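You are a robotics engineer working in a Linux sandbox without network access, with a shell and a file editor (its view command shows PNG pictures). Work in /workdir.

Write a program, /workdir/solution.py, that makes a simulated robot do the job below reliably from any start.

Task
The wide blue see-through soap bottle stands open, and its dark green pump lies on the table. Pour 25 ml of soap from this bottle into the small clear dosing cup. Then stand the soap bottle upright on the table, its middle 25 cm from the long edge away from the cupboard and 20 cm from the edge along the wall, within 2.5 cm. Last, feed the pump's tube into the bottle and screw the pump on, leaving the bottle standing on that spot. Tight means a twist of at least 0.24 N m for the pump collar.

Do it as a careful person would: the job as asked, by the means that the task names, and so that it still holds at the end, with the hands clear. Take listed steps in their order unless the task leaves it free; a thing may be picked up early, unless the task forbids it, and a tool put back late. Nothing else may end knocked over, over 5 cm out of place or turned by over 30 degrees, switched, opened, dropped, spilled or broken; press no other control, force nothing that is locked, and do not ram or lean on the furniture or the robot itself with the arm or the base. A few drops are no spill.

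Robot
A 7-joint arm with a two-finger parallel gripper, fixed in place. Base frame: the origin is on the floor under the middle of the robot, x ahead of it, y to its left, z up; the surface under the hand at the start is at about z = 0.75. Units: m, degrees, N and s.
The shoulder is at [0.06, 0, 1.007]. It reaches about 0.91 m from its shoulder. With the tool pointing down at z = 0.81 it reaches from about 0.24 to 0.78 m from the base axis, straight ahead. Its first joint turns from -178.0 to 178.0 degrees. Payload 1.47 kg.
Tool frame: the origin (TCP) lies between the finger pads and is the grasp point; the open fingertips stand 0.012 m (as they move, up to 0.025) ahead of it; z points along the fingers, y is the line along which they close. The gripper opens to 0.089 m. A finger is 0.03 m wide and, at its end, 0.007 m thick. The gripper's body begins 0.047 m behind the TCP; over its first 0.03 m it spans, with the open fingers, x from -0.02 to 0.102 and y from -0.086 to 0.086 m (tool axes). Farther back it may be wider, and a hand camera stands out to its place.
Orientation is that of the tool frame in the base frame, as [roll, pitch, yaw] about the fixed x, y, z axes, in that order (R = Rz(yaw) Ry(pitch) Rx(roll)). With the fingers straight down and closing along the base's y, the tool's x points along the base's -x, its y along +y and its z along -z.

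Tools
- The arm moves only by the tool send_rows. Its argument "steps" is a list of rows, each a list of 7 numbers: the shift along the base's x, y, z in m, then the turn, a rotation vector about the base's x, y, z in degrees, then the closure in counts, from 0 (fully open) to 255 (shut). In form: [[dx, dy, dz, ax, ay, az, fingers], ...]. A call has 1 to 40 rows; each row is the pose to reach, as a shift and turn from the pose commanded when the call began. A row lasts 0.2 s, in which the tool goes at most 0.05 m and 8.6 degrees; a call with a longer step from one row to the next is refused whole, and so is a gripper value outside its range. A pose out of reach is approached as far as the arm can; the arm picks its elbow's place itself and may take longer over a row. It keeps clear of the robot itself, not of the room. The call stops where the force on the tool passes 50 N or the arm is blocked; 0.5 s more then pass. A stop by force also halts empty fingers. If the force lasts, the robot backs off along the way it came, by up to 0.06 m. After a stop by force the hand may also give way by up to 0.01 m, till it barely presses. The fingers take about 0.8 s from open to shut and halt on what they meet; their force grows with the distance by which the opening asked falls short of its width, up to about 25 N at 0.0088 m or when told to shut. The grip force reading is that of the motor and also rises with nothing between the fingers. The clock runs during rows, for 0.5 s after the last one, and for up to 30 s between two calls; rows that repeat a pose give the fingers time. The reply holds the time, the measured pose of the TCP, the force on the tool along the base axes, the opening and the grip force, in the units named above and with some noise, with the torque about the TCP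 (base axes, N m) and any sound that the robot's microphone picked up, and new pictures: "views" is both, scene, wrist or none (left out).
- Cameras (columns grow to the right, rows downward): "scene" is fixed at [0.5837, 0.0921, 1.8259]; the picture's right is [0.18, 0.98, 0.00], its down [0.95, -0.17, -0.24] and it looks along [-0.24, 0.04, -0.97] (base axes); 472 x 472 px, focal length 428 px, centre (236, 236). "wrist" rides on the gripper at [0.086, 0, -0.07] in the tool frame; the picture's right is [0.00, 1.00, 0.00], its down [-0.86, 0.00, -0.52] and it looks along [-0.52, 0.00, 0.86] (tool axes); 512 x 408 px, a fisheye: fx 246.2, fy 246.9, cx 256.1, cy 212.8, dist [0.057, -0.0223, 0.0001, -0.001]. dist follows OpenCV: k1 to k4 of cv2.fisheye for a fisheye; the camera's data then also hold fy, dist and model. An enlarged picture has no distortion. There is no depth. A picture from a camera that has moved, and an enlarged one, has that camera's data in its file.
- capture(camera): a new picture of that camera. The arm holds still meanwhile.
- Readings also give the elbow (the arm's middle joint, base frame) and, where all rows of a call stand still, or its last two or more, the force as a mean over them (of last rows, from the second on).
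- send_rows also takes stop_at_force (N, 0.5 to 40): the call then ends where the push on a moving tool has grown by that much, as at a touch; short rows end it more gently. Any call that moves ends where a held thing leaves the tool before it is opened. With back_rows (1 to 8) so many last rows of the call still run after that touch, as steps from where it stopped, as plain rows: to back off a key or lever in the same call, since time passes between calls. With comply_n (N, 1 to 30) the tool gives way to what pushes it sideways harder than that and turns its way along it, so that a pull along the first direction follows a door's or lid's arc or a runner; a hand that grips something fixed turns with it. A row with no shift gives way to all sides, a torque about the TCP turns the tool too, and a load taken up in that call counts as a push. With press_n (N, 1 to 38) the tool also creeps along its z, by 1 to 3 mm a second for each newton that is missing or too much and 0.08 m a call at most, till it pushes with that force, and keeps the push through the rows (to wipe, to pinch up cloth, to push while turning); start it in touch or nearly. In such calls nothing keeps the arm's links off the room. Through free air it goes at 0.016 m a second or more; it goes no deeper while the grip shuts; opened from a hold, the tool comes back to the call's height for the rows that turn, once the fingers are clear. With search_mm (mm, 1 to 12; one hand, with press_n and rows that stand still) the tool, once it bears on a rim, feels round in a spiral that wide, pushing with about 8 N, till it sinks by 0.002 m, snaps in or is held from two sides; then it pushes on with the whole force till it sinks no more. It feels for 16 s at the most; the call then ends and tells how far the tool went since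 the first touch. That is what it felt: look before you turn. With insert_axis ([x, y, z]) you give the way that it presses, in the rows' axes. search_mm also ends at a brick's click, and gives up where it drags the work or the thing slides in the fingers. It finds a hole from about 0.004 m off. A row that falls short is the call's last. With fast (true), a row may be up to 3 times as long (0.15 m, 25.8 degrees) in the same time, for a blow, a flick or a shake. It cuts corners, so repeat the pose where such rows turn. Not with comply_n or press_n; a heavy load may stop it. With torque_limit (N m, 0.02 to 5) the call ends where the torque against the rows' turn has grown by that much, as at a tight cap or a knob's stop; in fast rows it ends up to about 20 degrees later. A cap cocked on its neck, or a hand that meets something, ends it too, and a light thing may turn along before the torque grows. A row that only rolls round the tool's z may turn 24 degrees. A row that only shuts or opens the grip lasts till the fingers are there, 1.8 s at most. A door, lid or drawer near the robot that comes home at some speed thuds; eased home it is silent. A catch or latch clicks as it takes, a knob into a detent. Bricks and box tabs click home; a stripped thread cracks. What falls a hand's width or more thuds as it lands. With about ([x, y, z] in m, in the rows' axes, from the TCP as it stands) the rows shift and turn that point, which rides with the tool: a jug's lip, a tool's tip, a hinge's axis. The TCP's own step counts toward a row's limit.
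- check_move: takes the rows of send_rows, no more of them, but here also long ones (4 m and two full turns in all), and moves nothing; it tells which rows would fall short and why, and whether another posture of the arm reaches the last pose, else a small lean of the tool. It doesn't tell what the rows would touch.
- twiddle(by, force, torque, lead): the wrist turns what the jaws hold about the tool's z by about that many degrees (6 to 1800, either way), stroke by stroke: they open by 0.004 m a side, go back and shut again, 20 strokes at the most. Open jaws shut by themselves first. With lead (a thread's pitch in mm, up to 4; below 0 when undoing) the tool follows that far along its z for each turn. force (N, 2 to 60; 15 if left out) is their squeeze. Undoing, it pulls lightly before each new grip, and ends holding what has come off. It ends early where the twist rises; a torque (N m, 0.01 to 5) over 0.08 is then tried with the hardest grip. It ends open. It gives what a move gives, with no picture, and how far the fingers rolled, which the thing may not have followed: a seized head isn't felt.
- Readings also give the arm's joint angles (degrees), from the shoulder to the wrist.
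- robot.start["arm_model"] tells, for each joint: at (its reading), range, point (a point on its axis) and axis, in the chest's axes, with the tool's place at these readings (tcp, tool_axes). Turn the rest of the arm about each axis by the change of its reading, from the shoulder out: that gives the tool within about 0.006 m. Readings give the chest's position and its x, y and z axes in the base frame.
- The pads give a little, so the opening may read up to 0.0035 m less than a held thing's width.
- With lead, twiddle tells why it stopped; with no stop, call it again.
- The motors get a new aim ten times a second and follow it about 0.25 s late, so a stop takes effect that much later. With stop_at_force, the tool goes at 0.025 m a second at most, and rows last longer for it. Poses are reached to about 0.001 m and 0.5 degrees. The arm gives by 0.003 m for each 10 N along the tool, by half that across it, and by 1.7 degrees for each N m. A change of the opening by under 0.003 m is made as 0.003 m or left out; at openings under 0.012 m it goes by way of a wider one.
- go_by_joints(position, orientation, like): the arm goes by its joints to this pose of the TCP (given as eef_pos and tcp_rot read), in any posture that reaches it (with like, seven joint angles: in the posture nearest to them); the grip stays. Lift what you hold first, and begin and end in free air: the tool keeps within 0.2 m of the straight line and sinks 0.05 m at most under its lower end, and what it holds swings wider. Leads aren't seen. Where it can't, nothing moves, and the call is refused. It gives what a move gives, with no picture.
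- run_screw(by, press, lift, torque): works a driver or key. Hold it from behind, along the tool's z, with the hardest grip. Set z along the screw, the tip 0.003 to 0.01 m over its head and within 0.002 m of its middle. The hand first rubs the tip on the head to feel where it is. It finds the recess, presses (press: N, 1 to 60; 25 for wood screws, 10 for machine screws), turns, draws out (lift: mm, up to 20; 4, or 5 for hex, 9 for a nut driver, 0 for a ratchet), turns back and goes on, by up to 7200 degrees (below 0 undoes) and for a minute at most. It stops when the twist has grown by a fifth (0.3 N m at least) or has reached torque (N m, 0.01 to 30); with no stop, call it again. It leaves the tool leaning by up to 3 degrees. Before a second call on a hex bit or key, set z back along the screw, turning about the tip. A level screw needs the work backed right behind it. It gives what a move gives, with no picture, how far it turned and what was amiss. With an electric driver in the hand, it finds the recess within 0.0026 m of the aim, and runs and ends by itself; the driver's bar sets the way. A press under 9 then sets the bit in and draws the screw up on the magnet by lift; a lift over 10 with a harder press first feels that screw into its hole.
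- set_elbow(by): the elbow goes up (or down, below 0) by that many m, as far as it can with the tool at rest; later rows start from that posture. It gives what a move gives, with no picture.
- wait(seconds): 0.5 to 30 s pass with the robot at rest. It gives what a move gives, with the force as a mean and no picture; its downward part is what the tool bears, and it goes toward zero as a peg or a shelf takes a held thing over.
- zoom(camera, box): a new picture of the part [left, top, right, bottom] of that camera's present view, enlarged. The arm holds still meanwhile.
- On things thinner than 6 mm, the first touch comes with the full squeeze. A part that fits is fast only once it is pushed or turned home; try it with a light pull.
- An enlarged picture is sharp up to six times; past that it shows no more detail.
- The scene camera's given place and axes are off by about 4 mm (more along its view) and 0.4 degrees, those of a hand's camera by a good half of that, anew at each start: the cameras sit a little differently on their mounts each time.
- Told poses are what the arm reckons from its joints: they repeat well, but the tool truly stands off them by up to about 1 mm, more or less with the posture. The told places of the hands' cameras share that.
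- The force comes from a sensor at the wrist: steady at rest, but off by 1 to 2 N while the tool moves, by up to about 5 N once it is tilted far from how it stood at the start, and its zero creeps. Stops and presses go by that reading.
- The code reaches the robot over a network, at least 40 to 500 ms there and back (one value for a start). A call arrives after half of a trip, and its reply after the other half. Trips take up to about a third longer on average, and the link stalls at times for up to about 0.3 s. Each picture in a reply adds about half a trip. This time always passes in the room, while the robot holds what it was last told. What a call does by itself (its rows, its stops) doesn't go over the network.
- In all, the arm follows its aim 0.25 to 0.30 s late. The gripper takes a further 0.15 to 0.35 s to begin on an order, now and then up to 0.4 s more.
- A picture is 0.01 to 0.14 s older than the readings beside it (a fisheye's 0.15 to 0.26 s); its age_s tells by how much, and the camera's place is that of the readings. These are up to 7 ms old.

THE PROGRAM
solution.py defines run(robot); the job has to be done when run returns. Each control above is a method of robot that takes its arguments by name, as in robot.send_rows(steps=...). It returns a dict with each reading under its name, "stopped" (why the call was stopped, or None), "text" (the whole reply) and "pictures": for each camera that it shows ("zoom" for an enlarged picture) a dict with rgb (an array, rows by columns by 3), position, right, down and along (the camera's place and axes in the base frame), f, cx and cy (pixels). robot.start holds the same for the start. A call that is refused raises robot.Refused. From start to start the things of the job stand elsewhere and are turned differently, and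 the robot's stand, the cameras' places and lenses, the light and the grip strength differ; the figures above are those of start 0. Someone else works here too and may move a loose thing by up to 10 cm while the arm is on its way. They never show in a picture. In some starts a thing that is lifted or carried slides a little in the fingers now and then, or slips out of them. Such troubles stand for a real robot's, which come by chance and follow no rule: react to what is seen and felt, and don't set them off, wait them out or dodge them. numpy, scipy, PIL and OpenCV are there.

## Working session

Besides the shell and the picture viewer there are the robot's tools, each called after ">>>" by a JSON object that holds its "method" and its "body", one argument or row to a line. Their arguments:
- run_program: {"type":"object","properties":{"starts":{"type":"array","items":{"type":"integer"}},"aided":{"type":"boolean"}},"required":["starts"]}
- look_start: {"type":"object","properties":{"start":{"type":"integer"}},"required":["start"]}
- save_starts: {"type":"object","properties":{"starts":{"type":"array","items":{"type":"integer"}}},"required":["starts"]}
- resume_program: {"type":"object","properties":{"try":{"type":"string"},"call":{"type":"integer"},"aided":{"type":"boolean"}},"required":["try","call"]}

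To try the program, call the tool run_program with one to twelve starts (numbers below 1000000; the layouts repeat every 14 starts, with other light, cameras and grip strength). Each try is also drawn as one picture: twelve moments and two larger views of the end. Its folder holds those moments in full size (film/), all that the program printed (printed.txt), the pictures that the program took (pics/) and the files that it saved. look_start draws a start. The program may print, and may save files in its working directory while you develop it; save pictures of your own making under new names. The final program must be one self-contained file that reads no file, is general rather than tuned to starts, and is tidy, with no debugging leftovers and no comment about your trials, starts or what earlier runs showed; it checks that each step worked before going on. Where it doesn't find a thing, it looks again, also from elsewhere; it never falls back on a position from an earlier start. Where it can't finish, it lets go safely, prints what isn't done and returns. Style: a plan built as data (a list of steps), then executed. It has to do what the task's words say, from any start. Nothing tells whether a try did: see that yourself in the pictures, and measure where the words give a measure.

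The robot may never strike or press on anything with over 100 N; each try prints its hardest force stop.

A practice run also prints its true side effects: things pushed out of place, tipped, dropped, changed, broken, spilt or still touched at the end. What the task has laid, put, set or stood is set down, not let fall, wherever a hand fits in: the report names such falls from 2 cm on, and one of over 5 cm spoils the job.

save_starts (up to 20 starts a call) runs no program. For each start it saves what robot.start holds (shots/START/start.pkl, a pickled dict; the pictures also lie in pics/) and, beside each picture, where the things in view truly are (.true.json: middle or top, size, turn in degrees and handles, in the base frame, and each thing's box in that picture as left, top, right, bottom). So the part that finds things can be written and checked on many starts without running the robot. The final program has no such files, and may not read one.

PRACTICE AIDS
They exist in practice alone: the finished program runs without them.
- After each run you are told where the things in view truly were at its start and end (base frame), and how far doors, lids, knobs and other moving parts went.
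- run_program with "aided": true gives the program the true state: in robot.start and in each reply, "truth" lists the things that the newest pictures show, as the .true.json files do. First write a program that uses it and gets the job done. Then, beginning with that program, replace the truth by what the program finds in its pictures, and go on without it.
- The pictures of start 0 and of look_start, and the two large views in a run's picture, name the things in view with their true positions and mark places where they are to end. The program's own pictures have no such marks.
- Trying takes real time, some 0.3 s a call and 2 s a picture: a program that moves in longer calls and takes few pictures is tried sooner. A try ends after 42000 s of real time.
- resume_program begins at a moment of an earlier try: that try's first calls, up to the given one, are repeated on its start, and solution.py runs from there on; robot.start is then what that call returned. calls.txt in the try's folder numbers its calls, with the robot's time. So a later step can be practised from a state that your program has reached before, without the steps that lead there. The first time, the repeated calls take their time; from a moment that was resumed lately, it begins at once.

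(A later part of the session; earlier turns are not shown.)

```bash
cd /workdir; cat dev/src/e2_job.py 2>/dev/null || ls dev/src
```

```text
# ---------------------------------------------------------------- the job

DOSE = 25.0                     # ml
SPOT = (0.25, 0.20)             # from the table's near edge and from its edge at the wall
TUGS, HARDEST_PRESS = 4, 25.0   # rounds of tugs that make the collar tight, and the N that hold the bottle meanwhile
FEED_HEIGHTS = (0.138, 0.10, 0.055, 0.031, HEAD.RESTING)        # of the pump's base over the mouth
TRICKLE = 0.45                  # degrees from one look to the next while the soap runs
AFTERFLOW = (0.0, 1.5), (1.0, 4.0)      # ml a second in the stream, and the ml that follow when the bottle is tipped back


class Job(Worker):
    """The steps of the job, and how far it has come."""

    def __init__(self, robot):
        super().__init__(robot)
        self.spot = None
        self.dose, self.dry_tilt = 0.0, 77.0
        self.camera_checked = self.fed = self.screwed = False
        self.seat = None                        # how high the pump was seen to sit over the mouth
        self.turned = 0.0                       # how far its collar has been turned
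        self.tugs, self.press = 0, 21.0         # good rounds of tugs at the collar, and the press for the next

    @property
    def dosed(self):
        return self.dose > DOSE - 2

    @property
    def jammed(self):
        """Whether the collar has become stiff while the pump still sits high."""
        return self.screwed and self.seat is not None and self.seat > HEAD.RESTING - (0.0022 if self.turned < 360 else 0.001)

    def on_spot(self, within):
        return BOTTLE in self.places and np.linalg.norm(self.places[BOTTLE].base[:2] - self.spot) < within

    def free_hand(self, by_touch=False):
        if self.held:
            done_with = self.held is BOTTLE and self.dosed
            self.set_down(BOTTLE.resting(self.spot) if done_with else self.first_places[self.held], by_touch)

    def look_over_table(self):
        self.free_hand()
        self.survey_table()

    def check_camera(self):
        """Sees the cup from three sides: what does not agree is the error in the camera's told place."""
        sides, rows, seen = [], [], []
        for _ in range(3):
            sides.append(self.look_at(self.places[CUP].base + 0.024 * UP, 0.26, sides))
            seen.append(self.confirm(CUP).base - TABLE_Z * UP)
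            rows.append(np.hstack([np.eye(3)[:, :2], self.arm.pose.R]))
        solution, squares = np.linalg.lstsq(np.vstack(rows), np.ravel(seen), rcond=None)[:2]
        if squares[0] > 0.004 ** 2:
            raise Trouble("the views of the cup do not agree")
        self.arm.camera_error += solution[2:]
        self.note(CUP, CUP.resting(solution[:2]))
        self.camera_checked = True

    def measure_spot(self):
        def spot(edges):
            return np.linalg.solve([normal for normal, _ in edges], [offset for _, offset in edges] - np.array(SPOT))

        picture = Edges(self.look_out(*LOOKOUTS[0]))
        edges, scores = zip(*(picture.table_edge(edge, spot(self.edges)) for edge in self.edges))
        if min(scores) < 0.4:
            self.survey = self.edges = None
            raise Trouble("the table's edges do not show clearly")
        self.edges, self.spot = edges, spot(edges)

    def take_bottle(self):
        self.free_hand()
        self.take(BOTTLE)

    def pouring(self, azimuth, tilt):
        """The pose in which the tilted bottle's lip is over the cup, and its foot clear of the table."""
        ahead, cos, sin = heading(azimuth), math.cos(math.radians(tilt)), math.sin(math.radians(tilt))
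        height = max(0.076, 0.035 + 0.134 * cos + 0.0225 * sin) + 0.002 * max(0, 60 - tilt)
        cup = self.places[CUP].base
        easier = 0.008 * max(0, 70 - tilt) * (0.5 * heading(bearing(cup)) - cup)     # toward the middle of the arm's reach
        lip = on_table(cup + 0.002 * ahead + easier, height)
        return self.holding(lip + 0.01 * (sin * UP - cos * ahead), cos * UP + sin * ahead, hand_axes(azimuth, BOTTLE.PITCH + tilt))

    def read_cup(self, confirm=True):
        """Reads how much soap shows in the cup; returns the time of that reading."""
        view = self.arm.close_up(CUP.balls(self.places[CUP]))
        self.dose = CUP.content(self.confirm(CUP, Edges(view)) if confirm else self.places[CUP], view)
        return self.arm.reply["t"]

    def tip(self, azimuth, by, rows, after=0.0):
        """Tips the hand by just so much, after so many seconds, and keeps the lip over the cup."""
        here, aim = self.arm.pose, self.pouring(azimuth, self.tilt + by)
        R = turn(heading(azimuth + 90), by) @ here.R
        shares = np.arange(1 - round(after / ROW_TIME), rows + 1).clip(0) / rows
        stopped = self.arm.follow(between(here, Pose(aim.p + (aim.R - R) @ self.grip.base, R), shares))
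        if stopped:
            raise Trouble(f"the hand did not tip: {stopped}")

    def tip_till_soap_comes(self, azimuth):
        """Tips the bottle bit by bit till the soap runs; a cup that is nearly full is topped up in this way."""
        self.read_cup()
        step = (1.3, 5) if self.dose < 5 else (TRICKLE, 1)
        enough = self.dose + 0.8 if self.dose < DOSE - 7 else DOSE - 1.3
        while self.dose < enough:
            self.check_firm_grip()
            if self.tilt > 104:
                raise Trouble("no soap comes")
            self.tip(azimuth, *step)
            self.arm.rest(0.5)
            self.read_cup()

    def trickle(self, azimuth):
        """Keeps a thin stream going, and ends it when the soap in the cup and what will still follow make up the dose."""
        time, rate = self.read_cup(confirm=False), 0.0
        poured = self.dose
        while (lack := DOSE - poured - np.interp(rate, *AFTERFLOW)) > 2.2:
            self.tip(azimuth, TRICKLE, 1)
            before, then = self.dose, time
            time = self.read_cup(confirm=False)
            rate = (rate + (self.dose - before) / (time - then)) / 2
            poured = max(self.dose, poured + 1.4)       # the level shows late while the soap only drips
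        self.tip(azimuth, -10, 3, after=max(lack, 0) / max(rate, 1.5))

    def pour(self):
        azimuth = self.reach({a: [self.pouring(a, tilt) for tilt in (40, 55, 70, 85, 100)] for a in range(-180, 180, 15)},
                             ignore=CUP, mind_load=True)
        for tilt in (55, 70, self.dry_tilt):
            self.confirm(CUP)
            self.check_firm_grip()
            self.way_out.insert(0, self.arm.pose)
            self.arm.move(self.pouring(azimuth, tilt), 0.015)
        self.tip_till_soap_comes(azimuth)
        self.dry_tilt = self.tilt - 4
        self.trickle(azimuth)
        self.arm.rest(3.0)
        self.arm.move(self.way_out.pop(0), 0.015)
        self.arm.rest(2.0)
        self.read_cup()
        if not self.dosed:
            raise Trouble(f"only {self.dose:.1f} ml are in the cup")

    def stand_bottle(self):
        self.set_down(BOTTLE.resting(self.spot))

    def feeding(self, azimuth, height):
        """The pose in which the pump's base is so high over the mouth, its tube in the mouth's middle."""
        R = self.holding(0, -UP, hand_axes(azimuth, 38) @ turn(UP, 180)).R
        bend = np.interp(height, *PUMP.JOINTS.T) * self.grip.side
        return Pose(on_table(self.places[BOTTLE].base, BOTTLE.base_height + height) - R @ (self.grip.base + bend), R)

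    def feed_tube(self):
        azimuth = self.reach({a: [shifted(self.feeding(a, 0.15), -0.08 * heading(a)), *(self.feeding(a, h) for h in FEED_HEIGHTS)]
                              for a in range(-180, 180, 15)}, ignore=BOTTLE)
        self.way_out = [self.arm.pose]
        for _ in range(2):
            self.check_firm_grip()
            self.locate_bottle()
            self.arm.move(self.feeding(azimuth, FEED_HEIGHTS[0]), 0.015)
        try:
            self.lower_pump(azimuth)
        except Trouble:
            if self.still_held():
                raise
            print("the pump slipped out of the fingers over the bottle")
        self.let_go(PUMP.opening)
        self.fed, self.seat, self.turned = True, None, 0.0
        self.note_head(HEAD.RESTING)
        back = shifted(self.arm.pose, -0.06 * self.arm.pose.R[:, 2])
        self.way_out = [back, shifted(back, 0.1 * UP)]

    def lower_pump(self, azimuth):
        """Lowers the tube into the bottle in stages, and then the collar onto the neck."""
        for height in FEED_HEIGHTS[1:-1]:
            self.way_out.insert(0, self.arm.pose)
            self.check_firm_grip()
            goal = self.feeding(azimuth, height)
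            self.arm.line(goal, 0.01, stop_at_force=3.5)
            if self.arm.pose.p[2] > goal.p[2] + 0.006:
                raise Trouble("the tube caught on the bottle's mouth")
        self.way_out.insert(0, self.arm.pose)
        goal = self.feeding(azimuth, HEAD.RESTING)
        if self.lower(goal) > 0.007:
            self.feel_for_neck()
            if self.lower(Pose(np.r_[self.arm.pose.p[:2], goal.p[2]], goal.R)) > 0.007:
                raise Trouble("the collar does not go over the bottle's neck")

    def feel_for_neck(self):
        """Taps the collar on the neck's rim, in a widening spiral, till it sinks."""
        rim, lift = self.arm.pose.p[2], 0.005 * UP
        self.arm.nudge([-lift / 2])
        for step in np.diff([0.0006 * math.sqrt(i) * heading(137.5 * i) for i in range(30)], axis=0):
            if self.arm.pose.p[2] < rim - 0.0014:
                return
            self.arm.nudge([lift, lift + step, lift + step, step, step])

    def locate_bottle(self):
        """Confirms the bottle's place, and makes it exact by knowing that it stands on the table."""
        edges = Edges(self.arm.close_up(BOTTLE.balls(self.places[BOTTLE])))
        standing = BOTTLE.resting(self.confirm(BOTTLE, edges).base)
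        self.note(BOTTLE, edges.find(BOTTLE, standing, BOTTLE.PLAY_ON_TABLE)[0])

    def note_head(self, height):
        """Notes the pump's head so high over the bottle's mouth."""
        side = self.places[HEAD].side if HEAD in self.places else heading(0)
        self.note(HEAD, Lie(self.places[BOTTLE].base + height * UP, -UP, side))

    def find_bottle(self):
        self.find(BOTTLE)
        if self.fed:
            self.note_head(HEAD.RESTING)
            self.seat = None

    def inspect(self):
        """Looks from the side where the bottle stands and how high the pump sits on it."""
        self.look_at(self.places[HEAD].base, 0.25, pitch=145)
        head = self.sight(HEAD, self.places[HEAD])
        if head is None:
            self.confirm(BOTTLE)
            self.note_head(HEAD.RESTING)
            head = self.sight(HEAD, self.places[HEAD])
        if head is None:
            self.fed = self.screwed = False
            self.forget(HEAD)
            self.miss(PUMP, self.places[BOTTLE].base)
            raise Trouble("the pump is not on the bottle")
        self.note_closed_bottle(head._replace(side=self.places[HEAD].side))     # the nozzle shows well only from above
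        self.seat = head.base[2] - self.places[BOTTLE].base[2]

    def grip_collar(self, sweep):
        """Takes the collar from above, with the nozzle between the fingers and room to turn clockwise."""
        def path(lean):
            head = self.places[HEAD]
            azimuth, at = bearing(head.side) + lean, on_table(head.base, BOTTLE.base_height + 0.014)
            turning = [Pose(at, hand_axes(azimuth - a, 90)) for a in range(0, sweep + 1, 30)]
            return [shifted(turning[0], 0.08 * UP), *turning]

        seat, self.seat = self.seat, None           # after any trouble here the pump is looked at anew
        self.arm.open_to(PUMP.opening)
        for _ in range(3):
            lean = self.reach({lean: path(lean) for lean in (0, 180)}, ignore=HEAD)
            expected, head = self.places[HEAD], self.sight(HEAD, self.places[HEAD])
            if head is None:
                raise Trouble("the pump's head is not where it was")
            self.note_closed_bottle(head)
            if angle_between(head.side, expected.side) < 15:
                break
        above, at = path(lean)[:2]
        self.arm.move(above)
        self.way_out = [above]
        if self.arm.line(at, 0.01, stop_at_force=5):
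            raise Trouble("the fingers met something on their way to the collar")
        self.arm.shut()
        if abs(self.arm.opening - PUMP.width) > 0.003:
            self.arm.open_to(PUMP.opening)
            raise Trouble("the fingers did not shut on the collar")
        self.seat = seat
        return self.arm.pose

    def note_closed_bottle(self, head):
        self.note(HEAD, head)
        self.note(BOTTLE, BOTTLE.resting(head.base))

    def release_collar(self, gripped):
        """Takes the load off, lets go, and notes where the hand has taken the pump since the pose `gripped`."""
        self.arm.follow([self.arm.pose] * 10, press_n=1)
        head = in_room(in_tool(self.places[HEAD], gripped), self.arm.pose)
        self.arm.open_to(PUMP.opening)
        self.note_closed_bottle(Lie(np.r_[head.base[:2], self.places[HEAD].base[2]], -UP, heading(bearing(head.side))))
        self.way_out = [shifted(self.arm.pose, 0.08 * UP)]

    def twist(self, press, angles, **options):
        """Presses the collar down, which holds the bottle to the table, and turns it clockwise through the angles."""
        self.arm.follow([self.arm.pose] * 12, press_n=press)
        pose = self.arm.pose
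        return self.arm.follow([Pose(pose.p, turn(UP, -a) @ pose.R) for a in angles], press_n=press, **options)

    def screw_pump(self):
        gripped = self.grip_collar(150)
        stopped = self.twist(18, range(10, 151, 10), torque_limit=0.09)
        self.turned += angle_between(gripped.R[:, 0], self.arm.pose.R[:, 0])
        self.release_collar(gripped)
        if stopped or self.turned > 900:
            self.screwed, self.seat, self.tugs = True, None, 0

    def ease_collar(self):
        """Turns a collar that has jammed before it is down back again."""
        self.screwed = False
        gripped = self.grip_collar(0)
        self.twist(18, range(-10, -61, -10))
        self.turned -= 60
        self.release_collar(gripped)

    def tighten(self):
        """Tugs at the collar in jerks, pressing it down as hard as the grip bears."""
        gripped = self.grip_collar(120)
        top = self.arm.pose.p[2]
        self.twist(self.press, np.repeat(range(9, 118, 9), 3))
        self.release_collar(gripped)
        slid = top - self.arm.pose.p[2]
        self.press = min(self.press + (-2 if slid > 0.009 else 2 if slid < 0.003 else 0), HARDEST_PRESS)
        self.tugs += slid < 0.009
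        if self.tugs >= TUGS:
            self.seat = None

    def shift_to_spot(self):
        """Moves the closed bottle by its collar, just clear of the table, back onto its spot."""
        gripped = self.grip_collar(0)
        there = shifted(gripped, np.r_[self.spot - self.places[BOTTLE].base[:2], 0.003])
        self.arm.line(shifted(gripped, 0.003 * UP))
        self.arm.line(there, 0.01, stop_at_force=5)
        self.arm.line(shifted(self.arm.pose, -0.003 * UP))
        self.release_collar(gripped)
        self.seat = None
```

```bash
cd /workdir; cat dev/src/f_plan.py; cat dev/xdebug.py; cat dev/mk.sh; cat dev/sum.sh; cat dev/ed.py
```

```text
# ---------------------------------------------------------------- the plan

Step = namedtuple("Step", "title act due tries")

# The first step that is due is done next, so a step is done again if its result is lost.
PLAN = [
    Step("set down what has slid in the fingers", Job.free_hand, lambda job: job.loose, 8),
    Step("look over the table", Job.look_over_table, lambda job: job.survey is None, 8),
    Step("find the dosing cup", lambda job: job.find(CUP), lambda job: not job.dosed and CUP not in job.places, 6),
    Step("check the hand's camera", Job.check_camera, lambda job: not job.camera_checked, 4),
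    Step("measure out the bottle's spot", Job.measure_spot, lambda job: job.spot is None, 3),
    Step("find the soap bottle", Job.find_bottle, lambda job: job.held is not BOTTLE and BOTTLE not in job.places, 8),
    Step("pick up the bottle", Job.take_bottle,
         lambda job: job.held is not BOTTLE and not job.fed and not (job.dosed and job.on_spot(0.012)), 8),
    Step("pour the dose into the cup", Job.pour, lambda job: not job.dosed, 6),
    Step("stand the bottle on its spot", Job.stand_bottle, lambda job: job.held is BOTTLE, 6),
    Step("find the pump", lambda job: job.find(PUMP), lambda job: not job.fed and job.held is None and PUMP not in job.places, 8),
    Step("pick up the pump", lambda job: job.take(PUMP), lambda job: not job.fed and job.held is None, 8),
    Step("feed the tube into the bottle", Job.feed_tube, lambda job: not job.fed, 8),
    Step("see how the pump sits", Job.inspect, lambda job: job.seat is None, 14),
    Step("ease the jammed collar", Job.ease_collar, lambda job: job.jammed, 3),
    Step("screw the pump down", Job.screw_pump, lambda job: not job.screwed, 14),
    Step("shift the closed bottle back onto its spot", Job.shift_to_spot, lambda job: not job.on_spot(0.008), 8),
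    Step("tighten the collar", Job.tighten, lambda job: job.tugs < TUGS, 12),
]


def attempt(job, title, act, refusal):
    """Does a step and backs out of it; returns whether it worked."""
    try:
        act(job)
        job.withdraw()
        return True
    except (Trouble, refusal) as trouble:
        print(f"{title}: {trouble}")
        job.recover()
        return False


def give_up(job, title, refusal):
    """Sets down what is in the hand, and tells which parts of the job are left."""
    for by_touch in (False, True):
        attempt(job, "let go", lambda job: job.free_hand(by_touch), refusal)
    if job.held:
        print(f"There is no safe way to set the {job.held.name} down; the hand keeps hold of it.")
    parts = {"pouring the dose": job.dosed, "standing the bottle on its spot": job.on_spot(0.02),
             "feeding the tube in": job.fed, "screwing the pump on tight": job.tugs >= TUGS and not job.jammed}
    print(f"Could not {title}. Not done:", "; ".join(part for part, done in parts.items() if not done) or "the last check")


def run(robot):
    job, tries, failed_sides = Job(robot), Counter(), defaultdict(list)
    while step := next((step for step in PLAN if step.due(job)), None):
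        tries[step.title] += 1
        job.shunned = failed_sides[step.title]
        if tries[step.title] > step.tries:
            return give_up(job, step.title, robot.Refused)
        if not attempt(job, step.title, step.act, robot.Refused):
            job.shunned.append(job.side)
    print(f"Done, with {job.dose:.1f} ml in the cup.")


# ======== development wrapper (never part of the final program)
import pickle, time, os, glob
import builtins
LAST = [None]
def print(*a):
    if __name__ == '__main__': return builtins.print(*a)
    with open('log.txt', 'a') as f: builtins.print(*a, file=f)
    if not str(a[0]).startswith((' ', '==')) and DEBUG.get('loud'): builtins.print(*a)
np.set_printoptions(precision=4, suppress=True, linewidth=200)
NAMES = {CUP: 'dosing cup', BOTTLE: 'soap pump bottle', PUMP: 'pump swivel', HEAD: 'pump swivel'}
THINGS = dict(CUP=CUP, BOTTLE=BOTTLE, PUMP=PUMP, HEAD=HEAD)
TRUTH, FITS, J = {}, [], [None]
class Pk(pickle.Pickler):
    def persistent_id(self, o):
        for k, t in THINGS.items():
            if o is t: return k
        if J[0] is not None and o is J[0].arm.robot: return 'robot'
        if type(o).__name__ in ('Job','Room','Arm','Linkage','Planner','View','Survey'):
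            if id(o) in self.seen: return ('ref', id(o))
            self.seen[id(o)] = o
            return ('obj', id(o), type(o).__name__, dict(o.__dict__))
        if type(o).__name__ in ('Pose','Lie'): return ('nt', type(o).__name__, list(o))
class Un(pickle.Unpickler):
    def persistent_load(self, k):
        if k == 'robot': return self.robot
        if isinstance(k, str): return THINGS[k]
        if k[0] == 'nt': return globals()[k[1]](*k[2])
        if k[0] == 'ref': return self.seen[k[1]]
        o = self.seen[k[1]] = object.__new__(globals()[k[2]]); o.__dict__.update(k[3]); return o
def save(job, name):
    with open(name, 'wb') as f:
        p = Pk(f); p.seen = {}; p.dump(job)
def say(tag):
    r = J[0].arm.reply
    print(f"   {tag} t {r['t']} p {r['eef_pos']} rot {r['tcp_rot']} F {r.get('mean force', r['force'])} T {r['ft_torque']} w {r['grip_width']} {r['finger_force']} {(r['stopped'] or '')[:90]}")
_call = Arm.call
def call(self, control, **k):
    r = LAST[0] = _call(self, control, **k)
    for t in r.get('truth', []): TRUTH[t['name']] = t
    if control == 'send_rows' and (r['stopped'] or 'press_n' in k) and DEBUG.get('moves', 1): say(control + str({a: b for a, b in k.items() if a != 'steps'}))
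    return r
Arm.call = call
KEPT = [0]
def keep(view, **k):
    KEPT[0] += 1; d = dict(view.__dict__); d['rgb'] = d['rgb'].astype(np.uint8)
    pickle.dump(dict(view=d, pose=list(J[0].arm.pose), truth=dict(TRUTH), t=J[0].arm.reply['t'], cam=J[0].arm.camera_error, **k), open(f'keep_{KEPT[0]:03d}.pkl', 'wb'))
_find = Edges.find
def find(self, thing, guess, *reach):
    t0 = time.process_time(); lie, s = _find(self, thing, guess, *reach); t = TRUTH.get(NAMES[thing]); e = ''
    if t:
        c = lie.base + lie.axis * {CUP: 0.024, BOTTLE: -0.067}.get(thing, 0); e = ((c - np.array(t.get('pivot', t['centre']))) * 1000).round(1)
    pose = J[0].arm.pose; g = in_tool(lie, pose)
    if thing.name in DEBUG.get('keep', ()): keep(self.view, thing=[k for k in THINGS if THINGS[k] is thing][0], guess=list(guess), found=list(lie), held=J[0].held is thing, score=s)
    if DEBUG.get('fits', 1):
        print(f"      fit {thing.name} s {s:.2f} moved {((lie.base - guess.base) * 1000).round(1)} err {e}" + (f" grip {(g.base * 1000).round(1)} th {math.degrees(math.atan2(g.axis[0], g.axis[2])):.1f} y {g.axis[1] * 57:.1f} {g.side.round(1)}" if J[0].held is thing else f" side {bearing(lie.side):.0f} ax {lie.axis.round(2)}" if thing in (PUMP, HEAD) else '') + f" {time.process_time() - t0:.1f}s")
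    return lie, s
Edges.find = find
_feel = Job.feel_for_neck
def feel(self):
    t, p = self.arm.reply['t'], self.arm.pose.p; _feel(self); print(f"tapped {(self.arm.reply['t'] - t) / 1.7:.0f} moved {((self.arm.pose.p - p) * 1000).round(1)} az {self.side} F {self.arm.reply['force']}")
Job.feel_for_neck = feel
_read = Job.read_cup
def read_cup(self, confirm=True):
    r = _read(self, confirm)
    print(f"      dose {self.dose:.1f} t {self.arm.reply['t']} tilt {self.tilt if self.held else 0:.1f}")
    return r
Job.read_cup = read_cup
if DEBUG.get('dry'):
    def dry(job):
        azimuth = job.reach({a: [job.pouring(a, tilt) for tilt in (40, 55, 70, 85, 100)] for a in range(-180, 180, 15)}, ignore=CUP, mind_load=True)
        job.confirm(CUP); job.check_firm_grip(); job.dose = 25
    PLAN[:] = [s._replace(act=dry) if s.title.startswith('pour') else s for s in PLAN]
_attempt = attempt
class Stop(Exception): pass
def attempt(job, title, act, refusal):
    if title == DEBUG.get('stop'): raise Stop
    print(f"== {title} t {job.arm.reply['t']}")
    ok = _attempt(job, title, act, refusal)
    if title.startswith('check the hand'): print('   camera', job.arm.camera_error * 1000)
    if title.startswith(('see how', 'screw', 'tighten', 'ease', 'shift')) and 'pump collar' in TRUTH:
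        job.arm.picture(); b, c, s = TRUTH['soap pump bottle'], TRUTH['pump collar'], TRUTH['pump swivel']
        print(f"   >> seat {job.seat and round(job.seat * 1000, 1)} rel {wrapped(c['yaw'] - b['yaw'] + 90) - 90:.0f} pivot {s['pivot'][2]} off {((np.array(b['centre'][:2]) - job.spot) * 1000).round(0)} tilt {b['tilt']} {c['tilt']} press {job.press:.0f} tugs {job.tugs} turned {job.turned:.0f}")
    if title.startswith('measure') and 'table top' in TRUTH and job.spot is not None: print('   spot err', (job.spot - np.array(TRUTH['table top']['top'][:2]) - [-0.22, 0.425]) * 1000)
    if any(title.startswith(k) for k in DEBUG.get('save', ())):
        job.arm.rest(0.5); sv = job.survey
        save(job, f"state_{job.arm.reply['t']:.1f}.pkl"); print(f"   saved {job.arm.reply['t']:.1f}")
    return ok
_Job, _run = Job, run
def run(robot):
    global Job
    if DEBUG.get('resume'):
        f = glob.glob(f"/workdir/runs/{DEBUG['resume']}/state_{DEBUG.get('state', robot.start['t']):.1f}.pkl") or print('NO STATE', robot.start['t'])
        u = Un(open(f[0], 'rb')); u.robot, u.seen = robot, {}; job = u.load(); job.arm.reply = robot.start
    else:
        job = _Job(robot)
    J[0] = job
    for t in robot.start.get('truth', []): TRUTH[t['name']] = t
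    if 'experiment' in globals() and not DEBUG.get('stop') and not DEBUG.get('after'): return experiment(job)
    class Same:
        def __new__(cls, robot): return job
        free_hand = _Job.free_hand
    Job = Same
    try:
        _run(robot)
        if DEBUG.get('after'):
            job.arm.rest(0.5); save(job, f"state_{job.arm.reply['t']:.1f}.pkl"); print(f"   saved {job.arm.reply['t']:.1f}"); raise Stop
    except Stop:
        if 'experiment' in globals(): experiment(job)
    finally: Job = _Job

def quick(job, tag=''):
    v = job.arm.close_up(CUP.balls(job.places[CUP])); e = Edges(v)
    d = CUP.content(job.confirm(CUP, e), v)
    print(f"      level {d:.2f} t {job.arm.reply['t']} {tag}")
    return d
def empty_cup(job):
    """Turns the cup over, so that the report tells how much was in it."""
    arm, base = job.arm, job.places[CUP].base
    def path(a):
        R = hand_axes(a, 50); g = Pose(base + 0.036 * UP, R)
        return [shifted(g, 0.12 * UP - 0.04 * heading(a)), shifted(g, 0.05 * UP - 0.02 * heading(a)), g, shifted(g, 0.1 * UP)] + [Pose(g.p + 0.14 * UP, R @ turn(UP, r)) for r in (0, 60, 120, 180)]
    arm.open_to(WIDEST)
    a = job.reach({a: path(a) for a in range(-180, 180, 30)}, ignore=CUP)
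    P = path(a)
    arm.line(P[1]); arm.line(P[2]); arm.open_to(0.04); say('cup gripped'); arm.line(P[3]); arm.line(P[2]); arm.open_to(WIDEST); arm.line(P[1]); quick(job, 'after lift')
    arm.line(P[2]); arm.open_to(0.04)
    for p in P[3:]: arm.line(p)
    arm.line(Pose(P[-1].p, turn_onto(P[-1].R @ P[2].R.T @ UP, -UP) @ P[-1].R))
    arm.rest(10); arm.picture()

def disc(c, v):
    red, green, blue = np.moveaxis(np.log(v.rgb + 4), -1, 0); y = (green - blue - 1.1 * (red - green)).astype(np.float32)
    hs = np.arange(0.002, 0.04, 0.0001); a = np.radians(np.arange(0, 360, 4)); out = np.c_[np.cos(a), np.sin(a), 0 * a]
    def ringv(dr): return v.sample(y, v.pixels(c.base + hs[:, None, None] * UP + (0.01765 + 0.127 * hs + dr)[:, None, None] * out), 0.)
    h = hs[(ringv(-0.0004) - ringv(0.0004)).mean(1).argmax()]
    return float(np.interp(h + 0.0004, CUP.LEVELS, CUP.MILLILITRES))
def quick(job, tag='', refit=True):
    v = job.arm.close_up(CUP.balls(job.places[CUP]))
    c = job.confirm(CUP, Edges(v)) if refit else job.places[CUP]
    d = CUP.content(c, v); R = v.axes.T @ job.arm.mount.R
    hand = angle_between(R @ [math.cos(math.radians(35)), 0, -math.sin(math.radians(35))], UP)
    print(f"      level {d:.1f} disc {disc(c, v):.1f} hand {hand:.2f} t {job.arm.reply['t']} {tag}")
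    return d

if DEBUG.get('shove'):
    SHOVES = {'find the soap bottle': BOTTLE, 'pick up the bottle': CUP, 'find the pump': PUMP, 'pick up the pump': BOTTLE, 'feed the tube into the bottle': HEAD}
    _attempt2 = attempt
    def attempt(job, title, act, refusal):
        ok = _attempt2(job, title, act, refusal)
        if ok and title in SHOVES:
            thing = SHOVES.pop(title); rnd = np.random.default_rng(int(job.arm.reply['t'] * 10)); lie = job.places[thing]
            saved = dict(job.room.things); job.room.things.pop(thing)
            if thing is HEAD: job.room.things.pop(BOTTLE)
            for _ in range(200):
                d = rnd.choice([0.025, 0.04, 0.065, 0.1]) * heading(rnd.uniform(0, 360)); p = lie.base + d
                free = all(job.room.distance(on_table(p + k * lie.axis * [1, 1, 0], 0.05)[None])[0] > 0.045 and job.room.distance(on_table(p, 0.1)[None])[0] > 0.08 for k in (0, 0.06, 0.12))
                if free and beyond(job.edges, p) < -0.07 and 0.33 < np.linalg.norm(p[:2]) < 0.72: break
            else: d = np.zeros(3)
            job.room.things = saved; job.note(thing, lie._replace(base=lie.base + d))
            if thing is HEAD: job.note(BOTTLE, job.places[BOTTLE]._replace(base=job.places[BOTTLE].base + d))
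            if title in ('pick up the pump', 'feed the tube into the bottle'): job.spot = job.spot + d[:2]
            print(f"SHOVE {thing.name} {(d * 1000).round()}")
        return ok
#!/bin/bash
# dev/mk.sh "DEBUG dict" [experiment file] ; dev/mk.sh final
cd /workdir; cat dev/src/[a-f]*_*.py > solution.py
[ "$1" = final ] && exit
{ echo; echo "DEBUG = $1"; cat dev/xdebug.py $2; } >> solution.py
#!/bin/bash
# dev/sum.sh RUN : one-glance summary of each start of a run
for d in /workdir/runs/$1_start*; do echo "--- $(basename $d)"; grep -v '^ \|^==' $d/log.txt | cut -c1-150 | uniq -c | head -${2:-12}
grep '>>' $d/log.txt | awk '{printf "%s/%s ", $3, $5} END {print ""; print $0}'; done
import glob
def sub(a,b,count=1):
    hits=[f for f in sorted(glob.glob('/workdir/dev/src/*.py')) if a in open(f).read()]
    assert len(hits)==1,(hits,a); s=open(hits[0]).read(); assert count==0 or s.count(a)==count,(s.count(a),a); open(hits[0],'w').write(s.replace(a,b))
def cut(a,z,b):
    hits=[f for f in sorted(glob.glob('/workdir/dev/src/*.py')) if a in open(f).read()]
    assert len(hits)==1,(hits,a); s=open(hits[0]).read(); i=s.index(a); j=s.index(z,i+1) if z else len(s); open(hits[0],'w').write(s[:i]+b+s[j:])
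```

```bash
cd /workdir; cat dev/src/e1_hand.py; diff -r dev/src dev/src_060
```

```text
# ---------------------------------------------------------------- finding and handling things

# Places (x, y) of the hand, with its azimuth and pitch, from which all of the table shows.
LOOKOUTS = [(0.29, 0.38, 180, 90), (0.29, 0.10, 180, 90), (0.29, -0.20, 180, 90),
            (0.40, -0.25, 0, 60), (0.42, 0.08, 0, 60), (0.40, 0.38, 0, 60),
            (0.62, 0.38, 0, 60), (0.70, 0.10, 0, 60), (0.66, -0.20, 0, 60)]


class Worker:
    """Keeps track of the things on the table and in the hand, and moves among them."""

    def __init__(self, robot):
        self.room = Room()
        self.arm = Arm(robot, self.room)
        self.survey = self.edges = None
        self.surveys = 0
        self.places = {}                # thing: how it rests
        self.missing = {}               # thing: where it was last
        self.held = self.grip = None    # the thing in the hand, and how it lies in the tool's frame
        self.first_places = {}          # thing: how it rested when it was first picked up
        self.way_out = []               # poses that lead from the work back to free air
        self.side = 0                   # the side last worked from
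        self.shunned = []               # the sides from which the present step has failed

    @property
    def tilt(self):
        return angle_between(self.arm.pose.R @ self.grip.axis, UP)

    @property
    def loose(self):
        return self.held is not None and self.held.is_loose(self.grip)

    def reach(self, paths, ignore=None, mind_load=False, handicaps=None):
        """Goes to the beginning of the best of the paths, {angle: poses}, and returns its angle."""
        def cost(choice):
            failures = sum(abs(wrapped(choice.key - side)) < 50 for side in self.shunned)
            return choice.cost + 3 * failures + (handicaps[choice.key] if handicaps else 0)

        hand = hand_balls(self.held.opening if self.held else self.arm.opening)
        balls = np.vstack([hand, self.held.balls(self.grip)]) if self.held else hand
        upright = (self.grip.axis, max(45, self.tilt + 2)) if self.held is BOTTLE else None
        choices = self.arm.planner.choices(paths, self.arm.q, balls if mind_load else hand, ignore)
        for choice in sorted(choices, key=cost)[:8]:
            if self.arm.travel(choice.q, balls, upright):
                self.side = choice.key
                return choice.key
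        raise Trouble("the arm finds no free way there")

    def look_at(self, point, distance, avoid=(), pitch=68):
        """Aims the hand's camera at a point from a side not yet used, and returns that side."""
        sight = self.arm.mount.p + distance * unit([-0.28, 0, 0.96])
        axes = {a: hand_axes(a, pitch) for a in range(-180, 180, 30) if all(abs(wrapped(a - used)) >= 60 for used in avoid)}
        return self.reach({a: [Pose(point - R @ sight, R)] for a, R in axes.items()}, mind_load=True)

    def look_out(self, x, y, azimuth, pitch):
        """A picture from about that lookout, a little elsewhere with each new survey."""
        aside = 0.025 * heading(110 * self.surveys) * (self.surveys > 1)
        self.reach({lean: [Pose(on_table((x, y), 0.39) + aside, hand_axes(azimuth + lean, pitch))] for lean in (-10, 0, 10)})
        return self.arm.picture()

    def survey_table(self):
        self.surveys += 1
        views = []
        for lookout in LOOKOUTS:
            views.append(self.look_out(*lookout))
            if lookout in LOOKOUTS[0:3:2]:
                views.append(self.arm.overview())
        self.survey = Survey(views, self.edges)
        self.edges, self.missing, self.room.things = self.survey.edges, {}, {}
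        self.room.wall = self.edges[1]
        self.room.set_clutter(np.minimum(self.survey.heights(), self.room.heights))
        for thing, lie in self.places.items():
            self.note(thing, lie)

    def search_about(self, point):
        """A survey of the table round a point, seen from two sides and from above."""
        sides, views = [], []
        for _ in range(2):
            sides.append(self.look_at(on_table(point), 0.42, sides))
            views += [self.arm.picture(), self.arm.overview()]
        return Survey(views, self.edges, hand_full=self.held is not None)

    def find(self, thing):
        last = self.missing.pop(thing, None)
        survey = self.survey if last is None else self.search_about(last)
        for guess in survey.candidates(thing, last):
            try:
                self.look_at(thing.balls(guess)[:, :3].mean(axis=0), 0.3)
            except Trouble:
                continue
            lie = self.sight(thing, guess)
            if lie is not None:
                return self.note(thing, lie)
        self.survey = None
        raise Trouble(f"the {thing.name} is nowhere to be seen")

    def sight(self, thing, guess, edges=None):
        """How a thing lies near a guess, by a close look, or None if it is not there."""
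        edges = edges or Edges(self.arm.close_up(thing.balls(guess)))
        if thing is self.held:
            for play in (thing.play_in_hand, thing.FINE_PLAY):
                lie, score = edges.find(thing, guess, play, self.arm.pose)
                guess = lie._replace(side=guess.side)
        else:
            lie, score = edges.find(thing, guess, thing.play)
            guess = thing.settled(lie)
        return guess if score > thing.good_fit else None

    def note(self, thing, lie):
        self.places[thing] = lie
        self.room.put(thing, thing.balls(lie))

    def forget(self, thing):
        self.places.pop(thing, None)
        self.room.things.pop(thing, None)

    def miss(self, thing, point):
        """Notes that a thing is somewhere about a point, and keeps the arm off all that part of the table."""
        self.forget(thing)
        self.missing[thing] = point
        self.room.things[thing] = np.array([[*on_table(point, thing.base_height - 0.08), 0.15]])

    def confirm(self, thing, edges=None):
        """Looks whether a thing still rests where it did, and returns its exact lie."""
        lie = self.sight(thing, self.places[thing], edges)
        if lie is None:
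            self.miss(thing, self.places[thing].base)
            raise Trouble(f"the {thing.name} is not where it was")
        self.note(thing, lie)
        return lie

    def check_grip(self):
        """Looks how the held thing lies in the fingers, for it may have slid."""
        lie = self.sight(self.held, in_room(self.grip, self.arm.pose))
        if lie is None or not self.still_held():
            raise Trouble(f"the {self.held.name} does not show in the fingers")
        self.grip = in_tool(lie, self.arm.pose)

    def check_firm_grip(self):
        self.check_grip()
        if self.loose:
            raise Trouble(f"the {self.held.name} has slid in the fingers")

    def holding(self, base, axis, R):
        """The pose, with axes near R, that brings the held thing's base and axis there."""
        R = turn_onto(R @ self.grip.axis, axis) @ R
        return Pose(base - R @ self.grip.base, R)

    def take(self, thing):
        def path(angle):
            return thing.way_in(thing.grasp(self.places[thing], angle))

        self.arm.open_to(thing.opening)
        angle = self.reach({angle: path(angle) for angle in thing.grasps}, ignore=thing, handicaps=thing.grasps)
        for stage in (1, 2, 3):
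            if stage < 3:
                self.confirm(thing)
            self.way_out = path(angle)[stage - 1::-1]
            self.arm.move(path(angle)[stage], 0.015)
        lie = self.confirm(thing)
        if np.linalg.norm(path(angle)[-1].p - self.arm.pose.p) > 0.007:
            raise Trouble(f"the {thing.name} is not between the fingers")
        self.arm.shut()
        if abs(self.arm.opening - thing.width) > 0.004:
            self.arm.open_to(thing.opening)
            raise Trouble(f"the fingers did not shut on the {thing.name} as they should")
        self.held, self.grip = thing, in_tool(lie, self.arm.pose)
        self.first_places.setdefault(thing, thing.resting(lie.base, bearing(lie.axis)))
        self.forget(thing)
        self.way_out = []
        self.arm.move(shifted(self.arm.pose, 0.07 * UP), 0.015)
        self.check_grip()

    def lower(self, pose, force=3.5):
        """Goes down toward a pose, and a little past it, till something bears; returns how far above it."""
        for _ in range(3):
            before = self.arm.pose.p[2]
            self.arm.line(shifted(pose, -0.012 * UP), 0.01, stop_at_force=force)
            above = self.arm.pose.p[2] - pose.p[2]
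            if above < 0.004 or before - self.arm.pose.p[2] < 0.002 or not self.still_held():
                break
        return above

    def set_down(self, lie, by_touch=False):
        """Sets the held thing down to rest as `lie`, and lets go; `by_touch` if it does not show in the fingers."""
        def path(angle):
            down = self.holding(lie.base, lie.axis, thing.grasp(lie, angle).R)
            return [shifted(down, 0.07 * UP), *thing.way_in(down)[::-1]]

        thing = self.held
        angle = self.reach({angle: path(angle) for angle in thing.grasps})
        if not by_touch:
            self.check_grip()
        above, down = path(angle)[:2]
        self.way_out = [above]
        self.arm.move(shifted(down, 0.045 * UP))
        if not -0.011 < self.lower(down) < (0.045 if by_touch else 0.012):
            raise Trouble(f"the {thing.name} did not meet the table where it should")
        self.let_go(thing.opening)
        self.note(thing, lie)
        self.way_out = thing.way_in(self.arm.pose)[-2::-1]
        self.withdraw()
        self.confirm(thing)

    def let_go(self, opening):
        self.arm.open_to(opening)
        self.held = self.grip = None

    def still_held(self):
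        return self.held is None or self.arm.opening > self.held.width - 0.006

    def withdraw(self):
        """Backs out of the work into free air."""
        while self.way_out:
            self.arm.line(self.way_out.pop(0), 0.02)

    def recover(self):
        """After trouble: notices a thing that has left the fingers, and backs out."""
        self.arm.rest(1.0)
        if not self.still_held():
            print(f"the {self.held.name} slipped out of the fingers")
            self.miss(self.held, in_room(self.grip, self.arm.pose).base)
            self.let_go(WIDEST)
        self.withdraw()
diff -r dev/src/d3_things.py dev/src_060/d3_things.py
139d138
<     TOP = np.array([(-9.4, 0), (-6, 7.2), (0, 9.4), (15, 5.4), (35, 2.9), (36, 0)]) / 1000     # half widths along the nozzle
145,152c144,145
<         """Its outline, but for the parts that lie behind its cap and nozzle."""
<         cap = np.atleast_2d(lie.base - 0.036 * lie.axis)
<         points, across, shows = super().outline(lie, eye)
<         below, side = points - cap[:, None], np.atleast_2d(lie.side)[:, None]
<         passing = below + (eye - points) * below[..., 2:] / (points - eye)[..., 2:]      # where each ray is level with the cap
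<         along, aside = (passing * side).sum(axis=-1), np.cross(side, passing)[..., 2]
<         hidden = (below[..., 2] < -0.004) & (np.abs(aside) < np.interp(along, *self.TOP.T))
<         return joined((points, across, shows & ~hidden), self.NOZZLE.outline(cap, unit(lie.side + 0.18 * lie.axis), eye))
---
>         nozzle = self.NOZZLE.outline(lie.base - 0.036 * lie.axis, unit(lie.side + 0.18 * lie.axis), eye)
>         return joined(super().outline(lie, eye), nozzle)
```

```bash
cd /workdir; grep -v "^      " runs/069_start39/log.txt | tail -22 | cut -c1-330; tail -3 solution.py | cut -c1-100; grep -n "^DEBUG" solution.py; grep -n "50 N\|51" runs/069_start39/calls.txt | head
```

```text
== see how the pump sits t 217.7
   >> seat 6.7 rel -181 pivot 0.894 off [ 1. -2.] tilt 0 0 press 21 tugs 0 turned 0
== screw the pump down t 218.9
   send_rows{'press_n': 18} t 242.2 p [0.4894, 0.4048, 0.8978] rot [179.8, 0.4, -164.7] F [-3.92, -3.38, 16.01] T [-0.22, 0.15, -0.02] w 0.0272 25.8 
   send_rows{'press_n': 18, 'torque_limit': 0.09} t 247.6 p [0.4897, 0.4076, 0.8965] rot [179.8, -1.0, 45.8] F [-2.0, 0.2, 17.6] T [-0.15, 0.08, 0.03] w 0.0272 25.7 
   send_rows{'press_n': 1} t 250.4 p [0.4881, 0.4036, 0.8967] rot [179.9, -0.4, 45.6] F [0.21, 1.31, 3.6] T [0.15, -0.04, 0.02] w 0.0272 25.9 
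   >> seat 6.7 rel 35 pivot 0.892 off [ 2. -1.] tilt 0 0 press 21 tugs 0 turned 149
== screw the pump down t 254.1
   send_rows{'press_n': 18} t 267.9 p [0.4905, 0.4061, 0.8979] rot [-179.8, -0.5, 46.8] F [-2.83, -3.65, 16.01] T [-0.13, 0.15, 0.02] w 0.0272 26.4 
   send_rows{'press_n': 18, 'torque_limit': 0.09} t 272.2 p [0.4903, 0.4079, 0.8965] rot [-179.4, 0.9, -103.1] F [-2.4, -2.4, 17.3] T [0.1, 0.06, 0.03] w 0.0272 26.0 
   send_rows{'press_n': 1} t 275.0 p [0.4884, 0.4051, 0.8964] rot [-179.7, 0.6, -103.2] F [0.09, 1.11, 3.65] T [0.12, -0.17, 0.02] w 0.0272 25.8 
   >> seat 6.7 rel -112 pivot 0.891 off [ 2. -0.] tilt 0 0 press 21 tugs 0 turned 299
== screw the pump down t 278.7
   send_rows{'press_n': 18} t 298.1 p [0.49, 0.407, 0.8984] rot [-179.9, -0.5, 75.4] F [-2.54, -2.37, 16.12] T [-0.13, 0.21, 0.0] w 0.0272 26.3 
   send_rows{'press_n': 18, 'torque_limit': 0.09} t 302.8 p [0.4903, 0.4072, 0.8971] rot [-179.1, 0.2, -65.4] F [-0.3, -0.3, 0.2] T [-0.07, 0.04, 0.0] w 0.0275 26.0 stopped in row 15: the torque grew by the amount asked; the commanded pose is now the meas
   send_rows{'press_n': 1} t 305.6 p [0.4907, 0.4081, 0.8971] rot [-179.0, 0.2, -65.4] F [-0.13, -0.41, 1.09] T [-0.06, 0.01, -0.01] w 0.0275 25.9 
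   >> seat None rel -251 pivot 0.89 off [5. 3.] tilt 0 0 press 21 tugs 0 turned 440
== see how the pump sits t 309.3
   >> seat 3.1 rel -251 pivot 0.89 off [5. 3.] tilt 0 0 press 21 tugs 0 turned 440
    stopped in row 5: the torque grew by the amount asked; the commanded pose is now the measured one
    stopped in row 5: the force on the tool passed its limit at 51 N (the readings are from after the stop); the commanded pose is now the measured one
rounds 25.6 [0] -251.44 s0 [0.3] -255.00 s13 STOP@115 [0.3] -256.25 s13 [0.3] -258.00 s13 [0.4] -258.50 s13 STOP@114 [0.4] -258.94 s12 [0.4] -259.06 s12 [old] -259.25 s3
        out.append(f"[{limit}] {f} s{slid * 1000:.0f}" + (f" STOP@{went:.0f}" if st else ''))
        if st: print('   ', st)
    print('rounds', grip_force, ' '.join(out))
1386:DEBUG = dict(dry=1, stop='tighten the collar', limits=[0, 0.3, 0.3, 0.3, 0.4, 0.4, 0.4, 'old'])
51:51 85.7 s zoom
151:151 283.9 s go_by_joints
251:251 447.6 s send_rows
254:254 451.2 s send_rows
290:290 510.0 s send_rows
291:291 512.8 s go_by_joints
292:292 515.4 s go_by_joints
293:293 515.7 s zoom
294:294 517.7 s send_rows
315:315 551.2 s send_rows
```

```bash
cd /workdir; cat dev/src/c_arm.py; sed -n 125,165p dev/src/d3_things.py
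```

```text
# ---------------------------------------------------------------- the robot

ROW_TIME = 0.2


class View:
    """A picture with its camera."""

    def __init__(self, picture):
        self.rgb = np.asarray(picture["rgb"], np.float32)
        self.position = np.array(picture["position"], float)
        self.axes = unit([picture["right"], picture["down"], picture["along"]])
        self.focal = np.array([picture["f"], picture.get("fy", picture["f"])])
        self.centre = np.array([picture["cx"], picture["cy"]])
        self.bend = picture["dist"] if picture.get("model") == "fisheye" else None
        self.size = np.array(self.rgb.shape[1::-1])

    def pixels(self, X):
        c = (np.asarray(X) - self.position) @ self.axes.T
        if self.bend is None:
            return self.centre - 0.5 + self.focal * c[..., :2] / np.maximum(c[..., 2:], 1e-6)
        r = np.maximum(np.linalg.norm(c[..., :2], axis=-1, keepdims=True), 1e-9)
        return self.centre - 0.5 + self.focal * c[..., :2] / r * self.bent(np.arctan2(r, c[..., 2:]))

    def bent(self, a):
        return a * np.polyval([*self.bend[::-1], 1], np.minimum(a, 1.4) ** 2)

    def rays(self):
        """The direction in which each pixel looks."""
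        xy = (np.dstack(np.meshgrid(*map(np.arange, self.size))) + 0.5 - self.centre) / self.focal
        if self.bend is None:
            return unit(np.concatenate([xy, np.ones_like(xy[..., :1])], axis=-1)) @ self.axes
        r = np.maximum(np.linalg.norm(xy, axis=-1, keepdims=True), 1e-9)
        angles = np.linspace(0, 1.5, 300)
        a = np.interp(r, self.bent(angles), angles)
        return np.concatenate([xy / r * np.sin(a), np.cos(a)], axis=-1) @ self.axes

    def on_table(self):
        """Where each pixel's ray meets the table's plane."""
        rays = self.rays()
        return self.position + rays * (TABLE_Z - self.position[2]) / np.minimum(rays[..., 2:], -1e-3)

    def sample(self, image, uv, outside=np.nan):
        """Values of an image of this view's size at the pixels uv."""
        flat = np.asarray(uv, np.float32).reshape(-1, 2)
        rows = np.resize(flat, (len(flat) // 1024 + 1, 1024, 2))
        values = cv2.remap(image, rows, None, cv2.INTER_LINEAR, borderValue=(outside,) * 4)
        return values.reshape(-1, *image.shape[2:])[:len(flat)].reshape(*np.shape(uv)[:-1], *image.shape[2:])


class Arm:
    """The robot's controls in terms of poses and postures."""

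    def __init__(self, robot, room):
        self.robot = robot
        self.linkage = Linkage(robot.start)
        self.planner = Planner(self.linkage, room)
        self.closure = 0
        self.reply = robot.start
        self.lens = View(robot.start["pictures"]["wrist"])
        self.mount = Pose((self.lens.position - self.pose.p) @ self.pose.R, self.lens.axes @ self.pose.R)
        self.camera_error = np.zeros(3)         # how far the hand's camera sits from its told place

    @property
    def pose(self):
        return Pose(np.array(self.reply["eef_pos"]), Rotation.from_euler("xyz", self.reply["tcp_rot"], degrees=True).as_matrix())

    @property
    def q(self):
        return np.array(self.reply["joint angles"])

    @property
    def opening(self):
        return self.reply["grip_width"]

    def call(self, control, **arguments):
        reply = getattr(self.robot, control)(**arguments)
        if "eef_pos" in reply:
            self.reply = reply
        return reply

    def follow(self, poses, **options):
        """Goes through the poses, a row each; returns why it stopped early, or None."""
        for i in range(0, len(poses), 40):
            here = self.pose
            rows = [[*(pose.p - here.p).tolist(), *Rotation.from_matrix(pose.R @ here.R.T).as_rotvec(degrees=True).tolist(),
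                     self.closure] for pose in poses[i:i + 40]]
            stopped = self.call("send_rows", steps=rows, **options)["stopped"]
            if stopped:
                return stopped
        return None

    def nudge(self, shifts):
        """Shifts the commanded pose, a row for each shift."""
        self.call("send_rows", steps=[[*shift.tolist(), 0, 0, 0, self.closure] for shift in shifts])

    def line(self, goal, stride=0.03, **options):
        """Goes straight to a pose, easing in and out."""
        here = self.pose
        spin = math.degrees(Rotation.from_matrix(goal.R @ here.R.T).magnitude())
        count = math.ceil(1.5 * max(np.linalg.norm(goal.p - here.p) / stride, spin / 6, 0.1))
        s = np.arange(1, count + 1) / count
        return self.follow(between(here, goal, s * s * (3 - 2 * s)), **options)

    def move(self, goal, stride=0.03):
        """A straight move that nothing may stop."""
        stopped = self.line(goal, stride)
        if stopped or np.linalg.norm(self.pose.p - goal.p) > 0.006:
            raise Trouble(f"a move did not arrive: {stopped}")

    def travel(self, q_goal, tool_balls, upright=None):
        """Goes through free air to a posture; returns whether it got there."""
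        route = self.planner.route(self.q, q_goal, tool_balls, upright)
        if route is None:
            return False
        for q_from, q_to in zip([self.q, *route], route):
            hops = math.ceil(max(np.abs((q_to - q_from) / [50, 40, 50, 50, 50, 50, 120]).max(), 0.01))
            for i in range(1, hops + 1):
                if not self.hop(q_from + (q_to - q_from) * i / hops):
                    return False
        return True

    def hop(self, q):
        pose = self.linkage.pose(q)
        try:
            reply = self.call("go_by_joints", position=pose.p.tolist(), like=q.tolist(),
                              orientation=Rotation.from_matrix(pose.R).as_euler("xyz", degrees=True).tolist())
        except self.robot.Refused:
            return False
        if reply["stopped"]:
            raise Trouble(f"a move did not arrive: {reply['stopped']}")
        return True

    def open_to(self, width):
        self.closure = int(round(255 * (1 - min(width, WIDEST) / WIDEST)))
        self.call("send_rows", steps=[[0, 0, 0, 0, 0, 0, self.closure]])

    def shut(self):
        self.open_to(0.0)

    def rest(self, seconds):
        self.call("wait", seconds=seconds)

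    def overview(self):
        return View(self.call("capture", camera="scene")["pictures"]["scene"])

    def picture(self):
        return self.corrected(self.call("capture", camera="wrist")["pictures"]["wrist"])

    def close_up(self, balls):
        """An enlarged picture from the hand's camera that takes in these balls."""
        pose, lens = self.pose, self.lens
        lens.position, lens.axes = pose.p + pose.R @ self.mount.p, self.mount.R @ pose.R.T
        middles = lens.pixels(balls[:, :3])
        radii = lens.focal[0] * np.arctan((balls[:, 3:] + 0.008) / np.linalg.norm(balls[:, :3] - lens.position, axis=1, keepdims=True))
        low, high = (middles - radii).min(axis=0), (middles + radii).max(axis=0)
        half = np.clip((high - low).max() / 2, 42, 190)
        u, v = np.clip((low + high) / 2, half, lens.size - half)
        box = [int(u - half), int(v - half), int(u + half), int(v + half)]
        return self.corrected(self.call("zoom", camera="wrist", box=box)["pictures"]["zoom"])

    def corrected(self, picture):
        view = View(picture)
        view.position -= self.pose.R @ self.camera_error
        return view
    def grasp(self, lie, pitch):
        return Pose(on_table(lie.base + 0.004 * lie.axis, 0.0295), hand_axes(bearing(lie.axis), pitch))

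    def way_in(self, grasp):
        return [shifted(grasp, -back * grasp.R[:, 2]) for back in (0.14, 0.05, 0.02, 0)]


class PumpHead(Thing):
    """What shows of the pump when it sits on the bottle; its nozzle points to its `side`."""

    name = "pump's head"
    shape = Shape([[(-40, 6), (-38.5, 8.7), (-36, 9.4), (-33.5, 8.4)], [(1, 13.5), (21.6, 13.5)]] + Pump.STEM,
                  bands=[(21.6, 13.5), (1, 13.5)], spacing=1.5)
    NOZZLE = Shape([[(10, 7.0), (15, 5.4)], [(15, 5.4), (21, 4.1)], [(21, 4.1), (35, 2.9)]], spacing=1.5)
    TOP = np.array([(-9.4, 0), (-6, 7.2), (0, 9.4), (15, 5.4), (35, 2.9), (36, 0)]) / 1000     # half widths along the nozzle
    girth = [(-0.03, 0.038), (0.012, 0.018)]
    play, good_fit = (0.012, 0.012, 0.008, 0, 0, 0, 180), 0.42
    RESTING = 0.007                                             # its base over the bottle's mouth before it is screwed down

    def outline(self, lie, eye):
        """Its outline, but for the parts that lie behind its cap and nozzle."""
        cap = np.atleast_2d(lie.base - 0.036 * lie.axis)
        points, across, shows = super().outline(lie, eye)
        below, side = points - cap[:, None], np.atleast_2d(lie.side)[:, None]
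        passing = below + (eye - points) * below[..., 2:] / (points - eye)[..., 2:]      # where each ray is level with the cap
        along, aside = (passing * side).sum(axis=-1), np.cross(side, passing)[..., 2]
        hidden = (below[..., 2] < -0.004) & (np.abs(aside) < np.interp(along, *self.TOP.T))
        return joined((points, across, shows & ~hidden), self.NOZZLE.outline(cap, unit(lie.side + 0.18 * lie.axis), eye))


CUP, BOTTLE, PUMP, HEAD = Cup(), Bottle(), Pump(), PumpHead()
```

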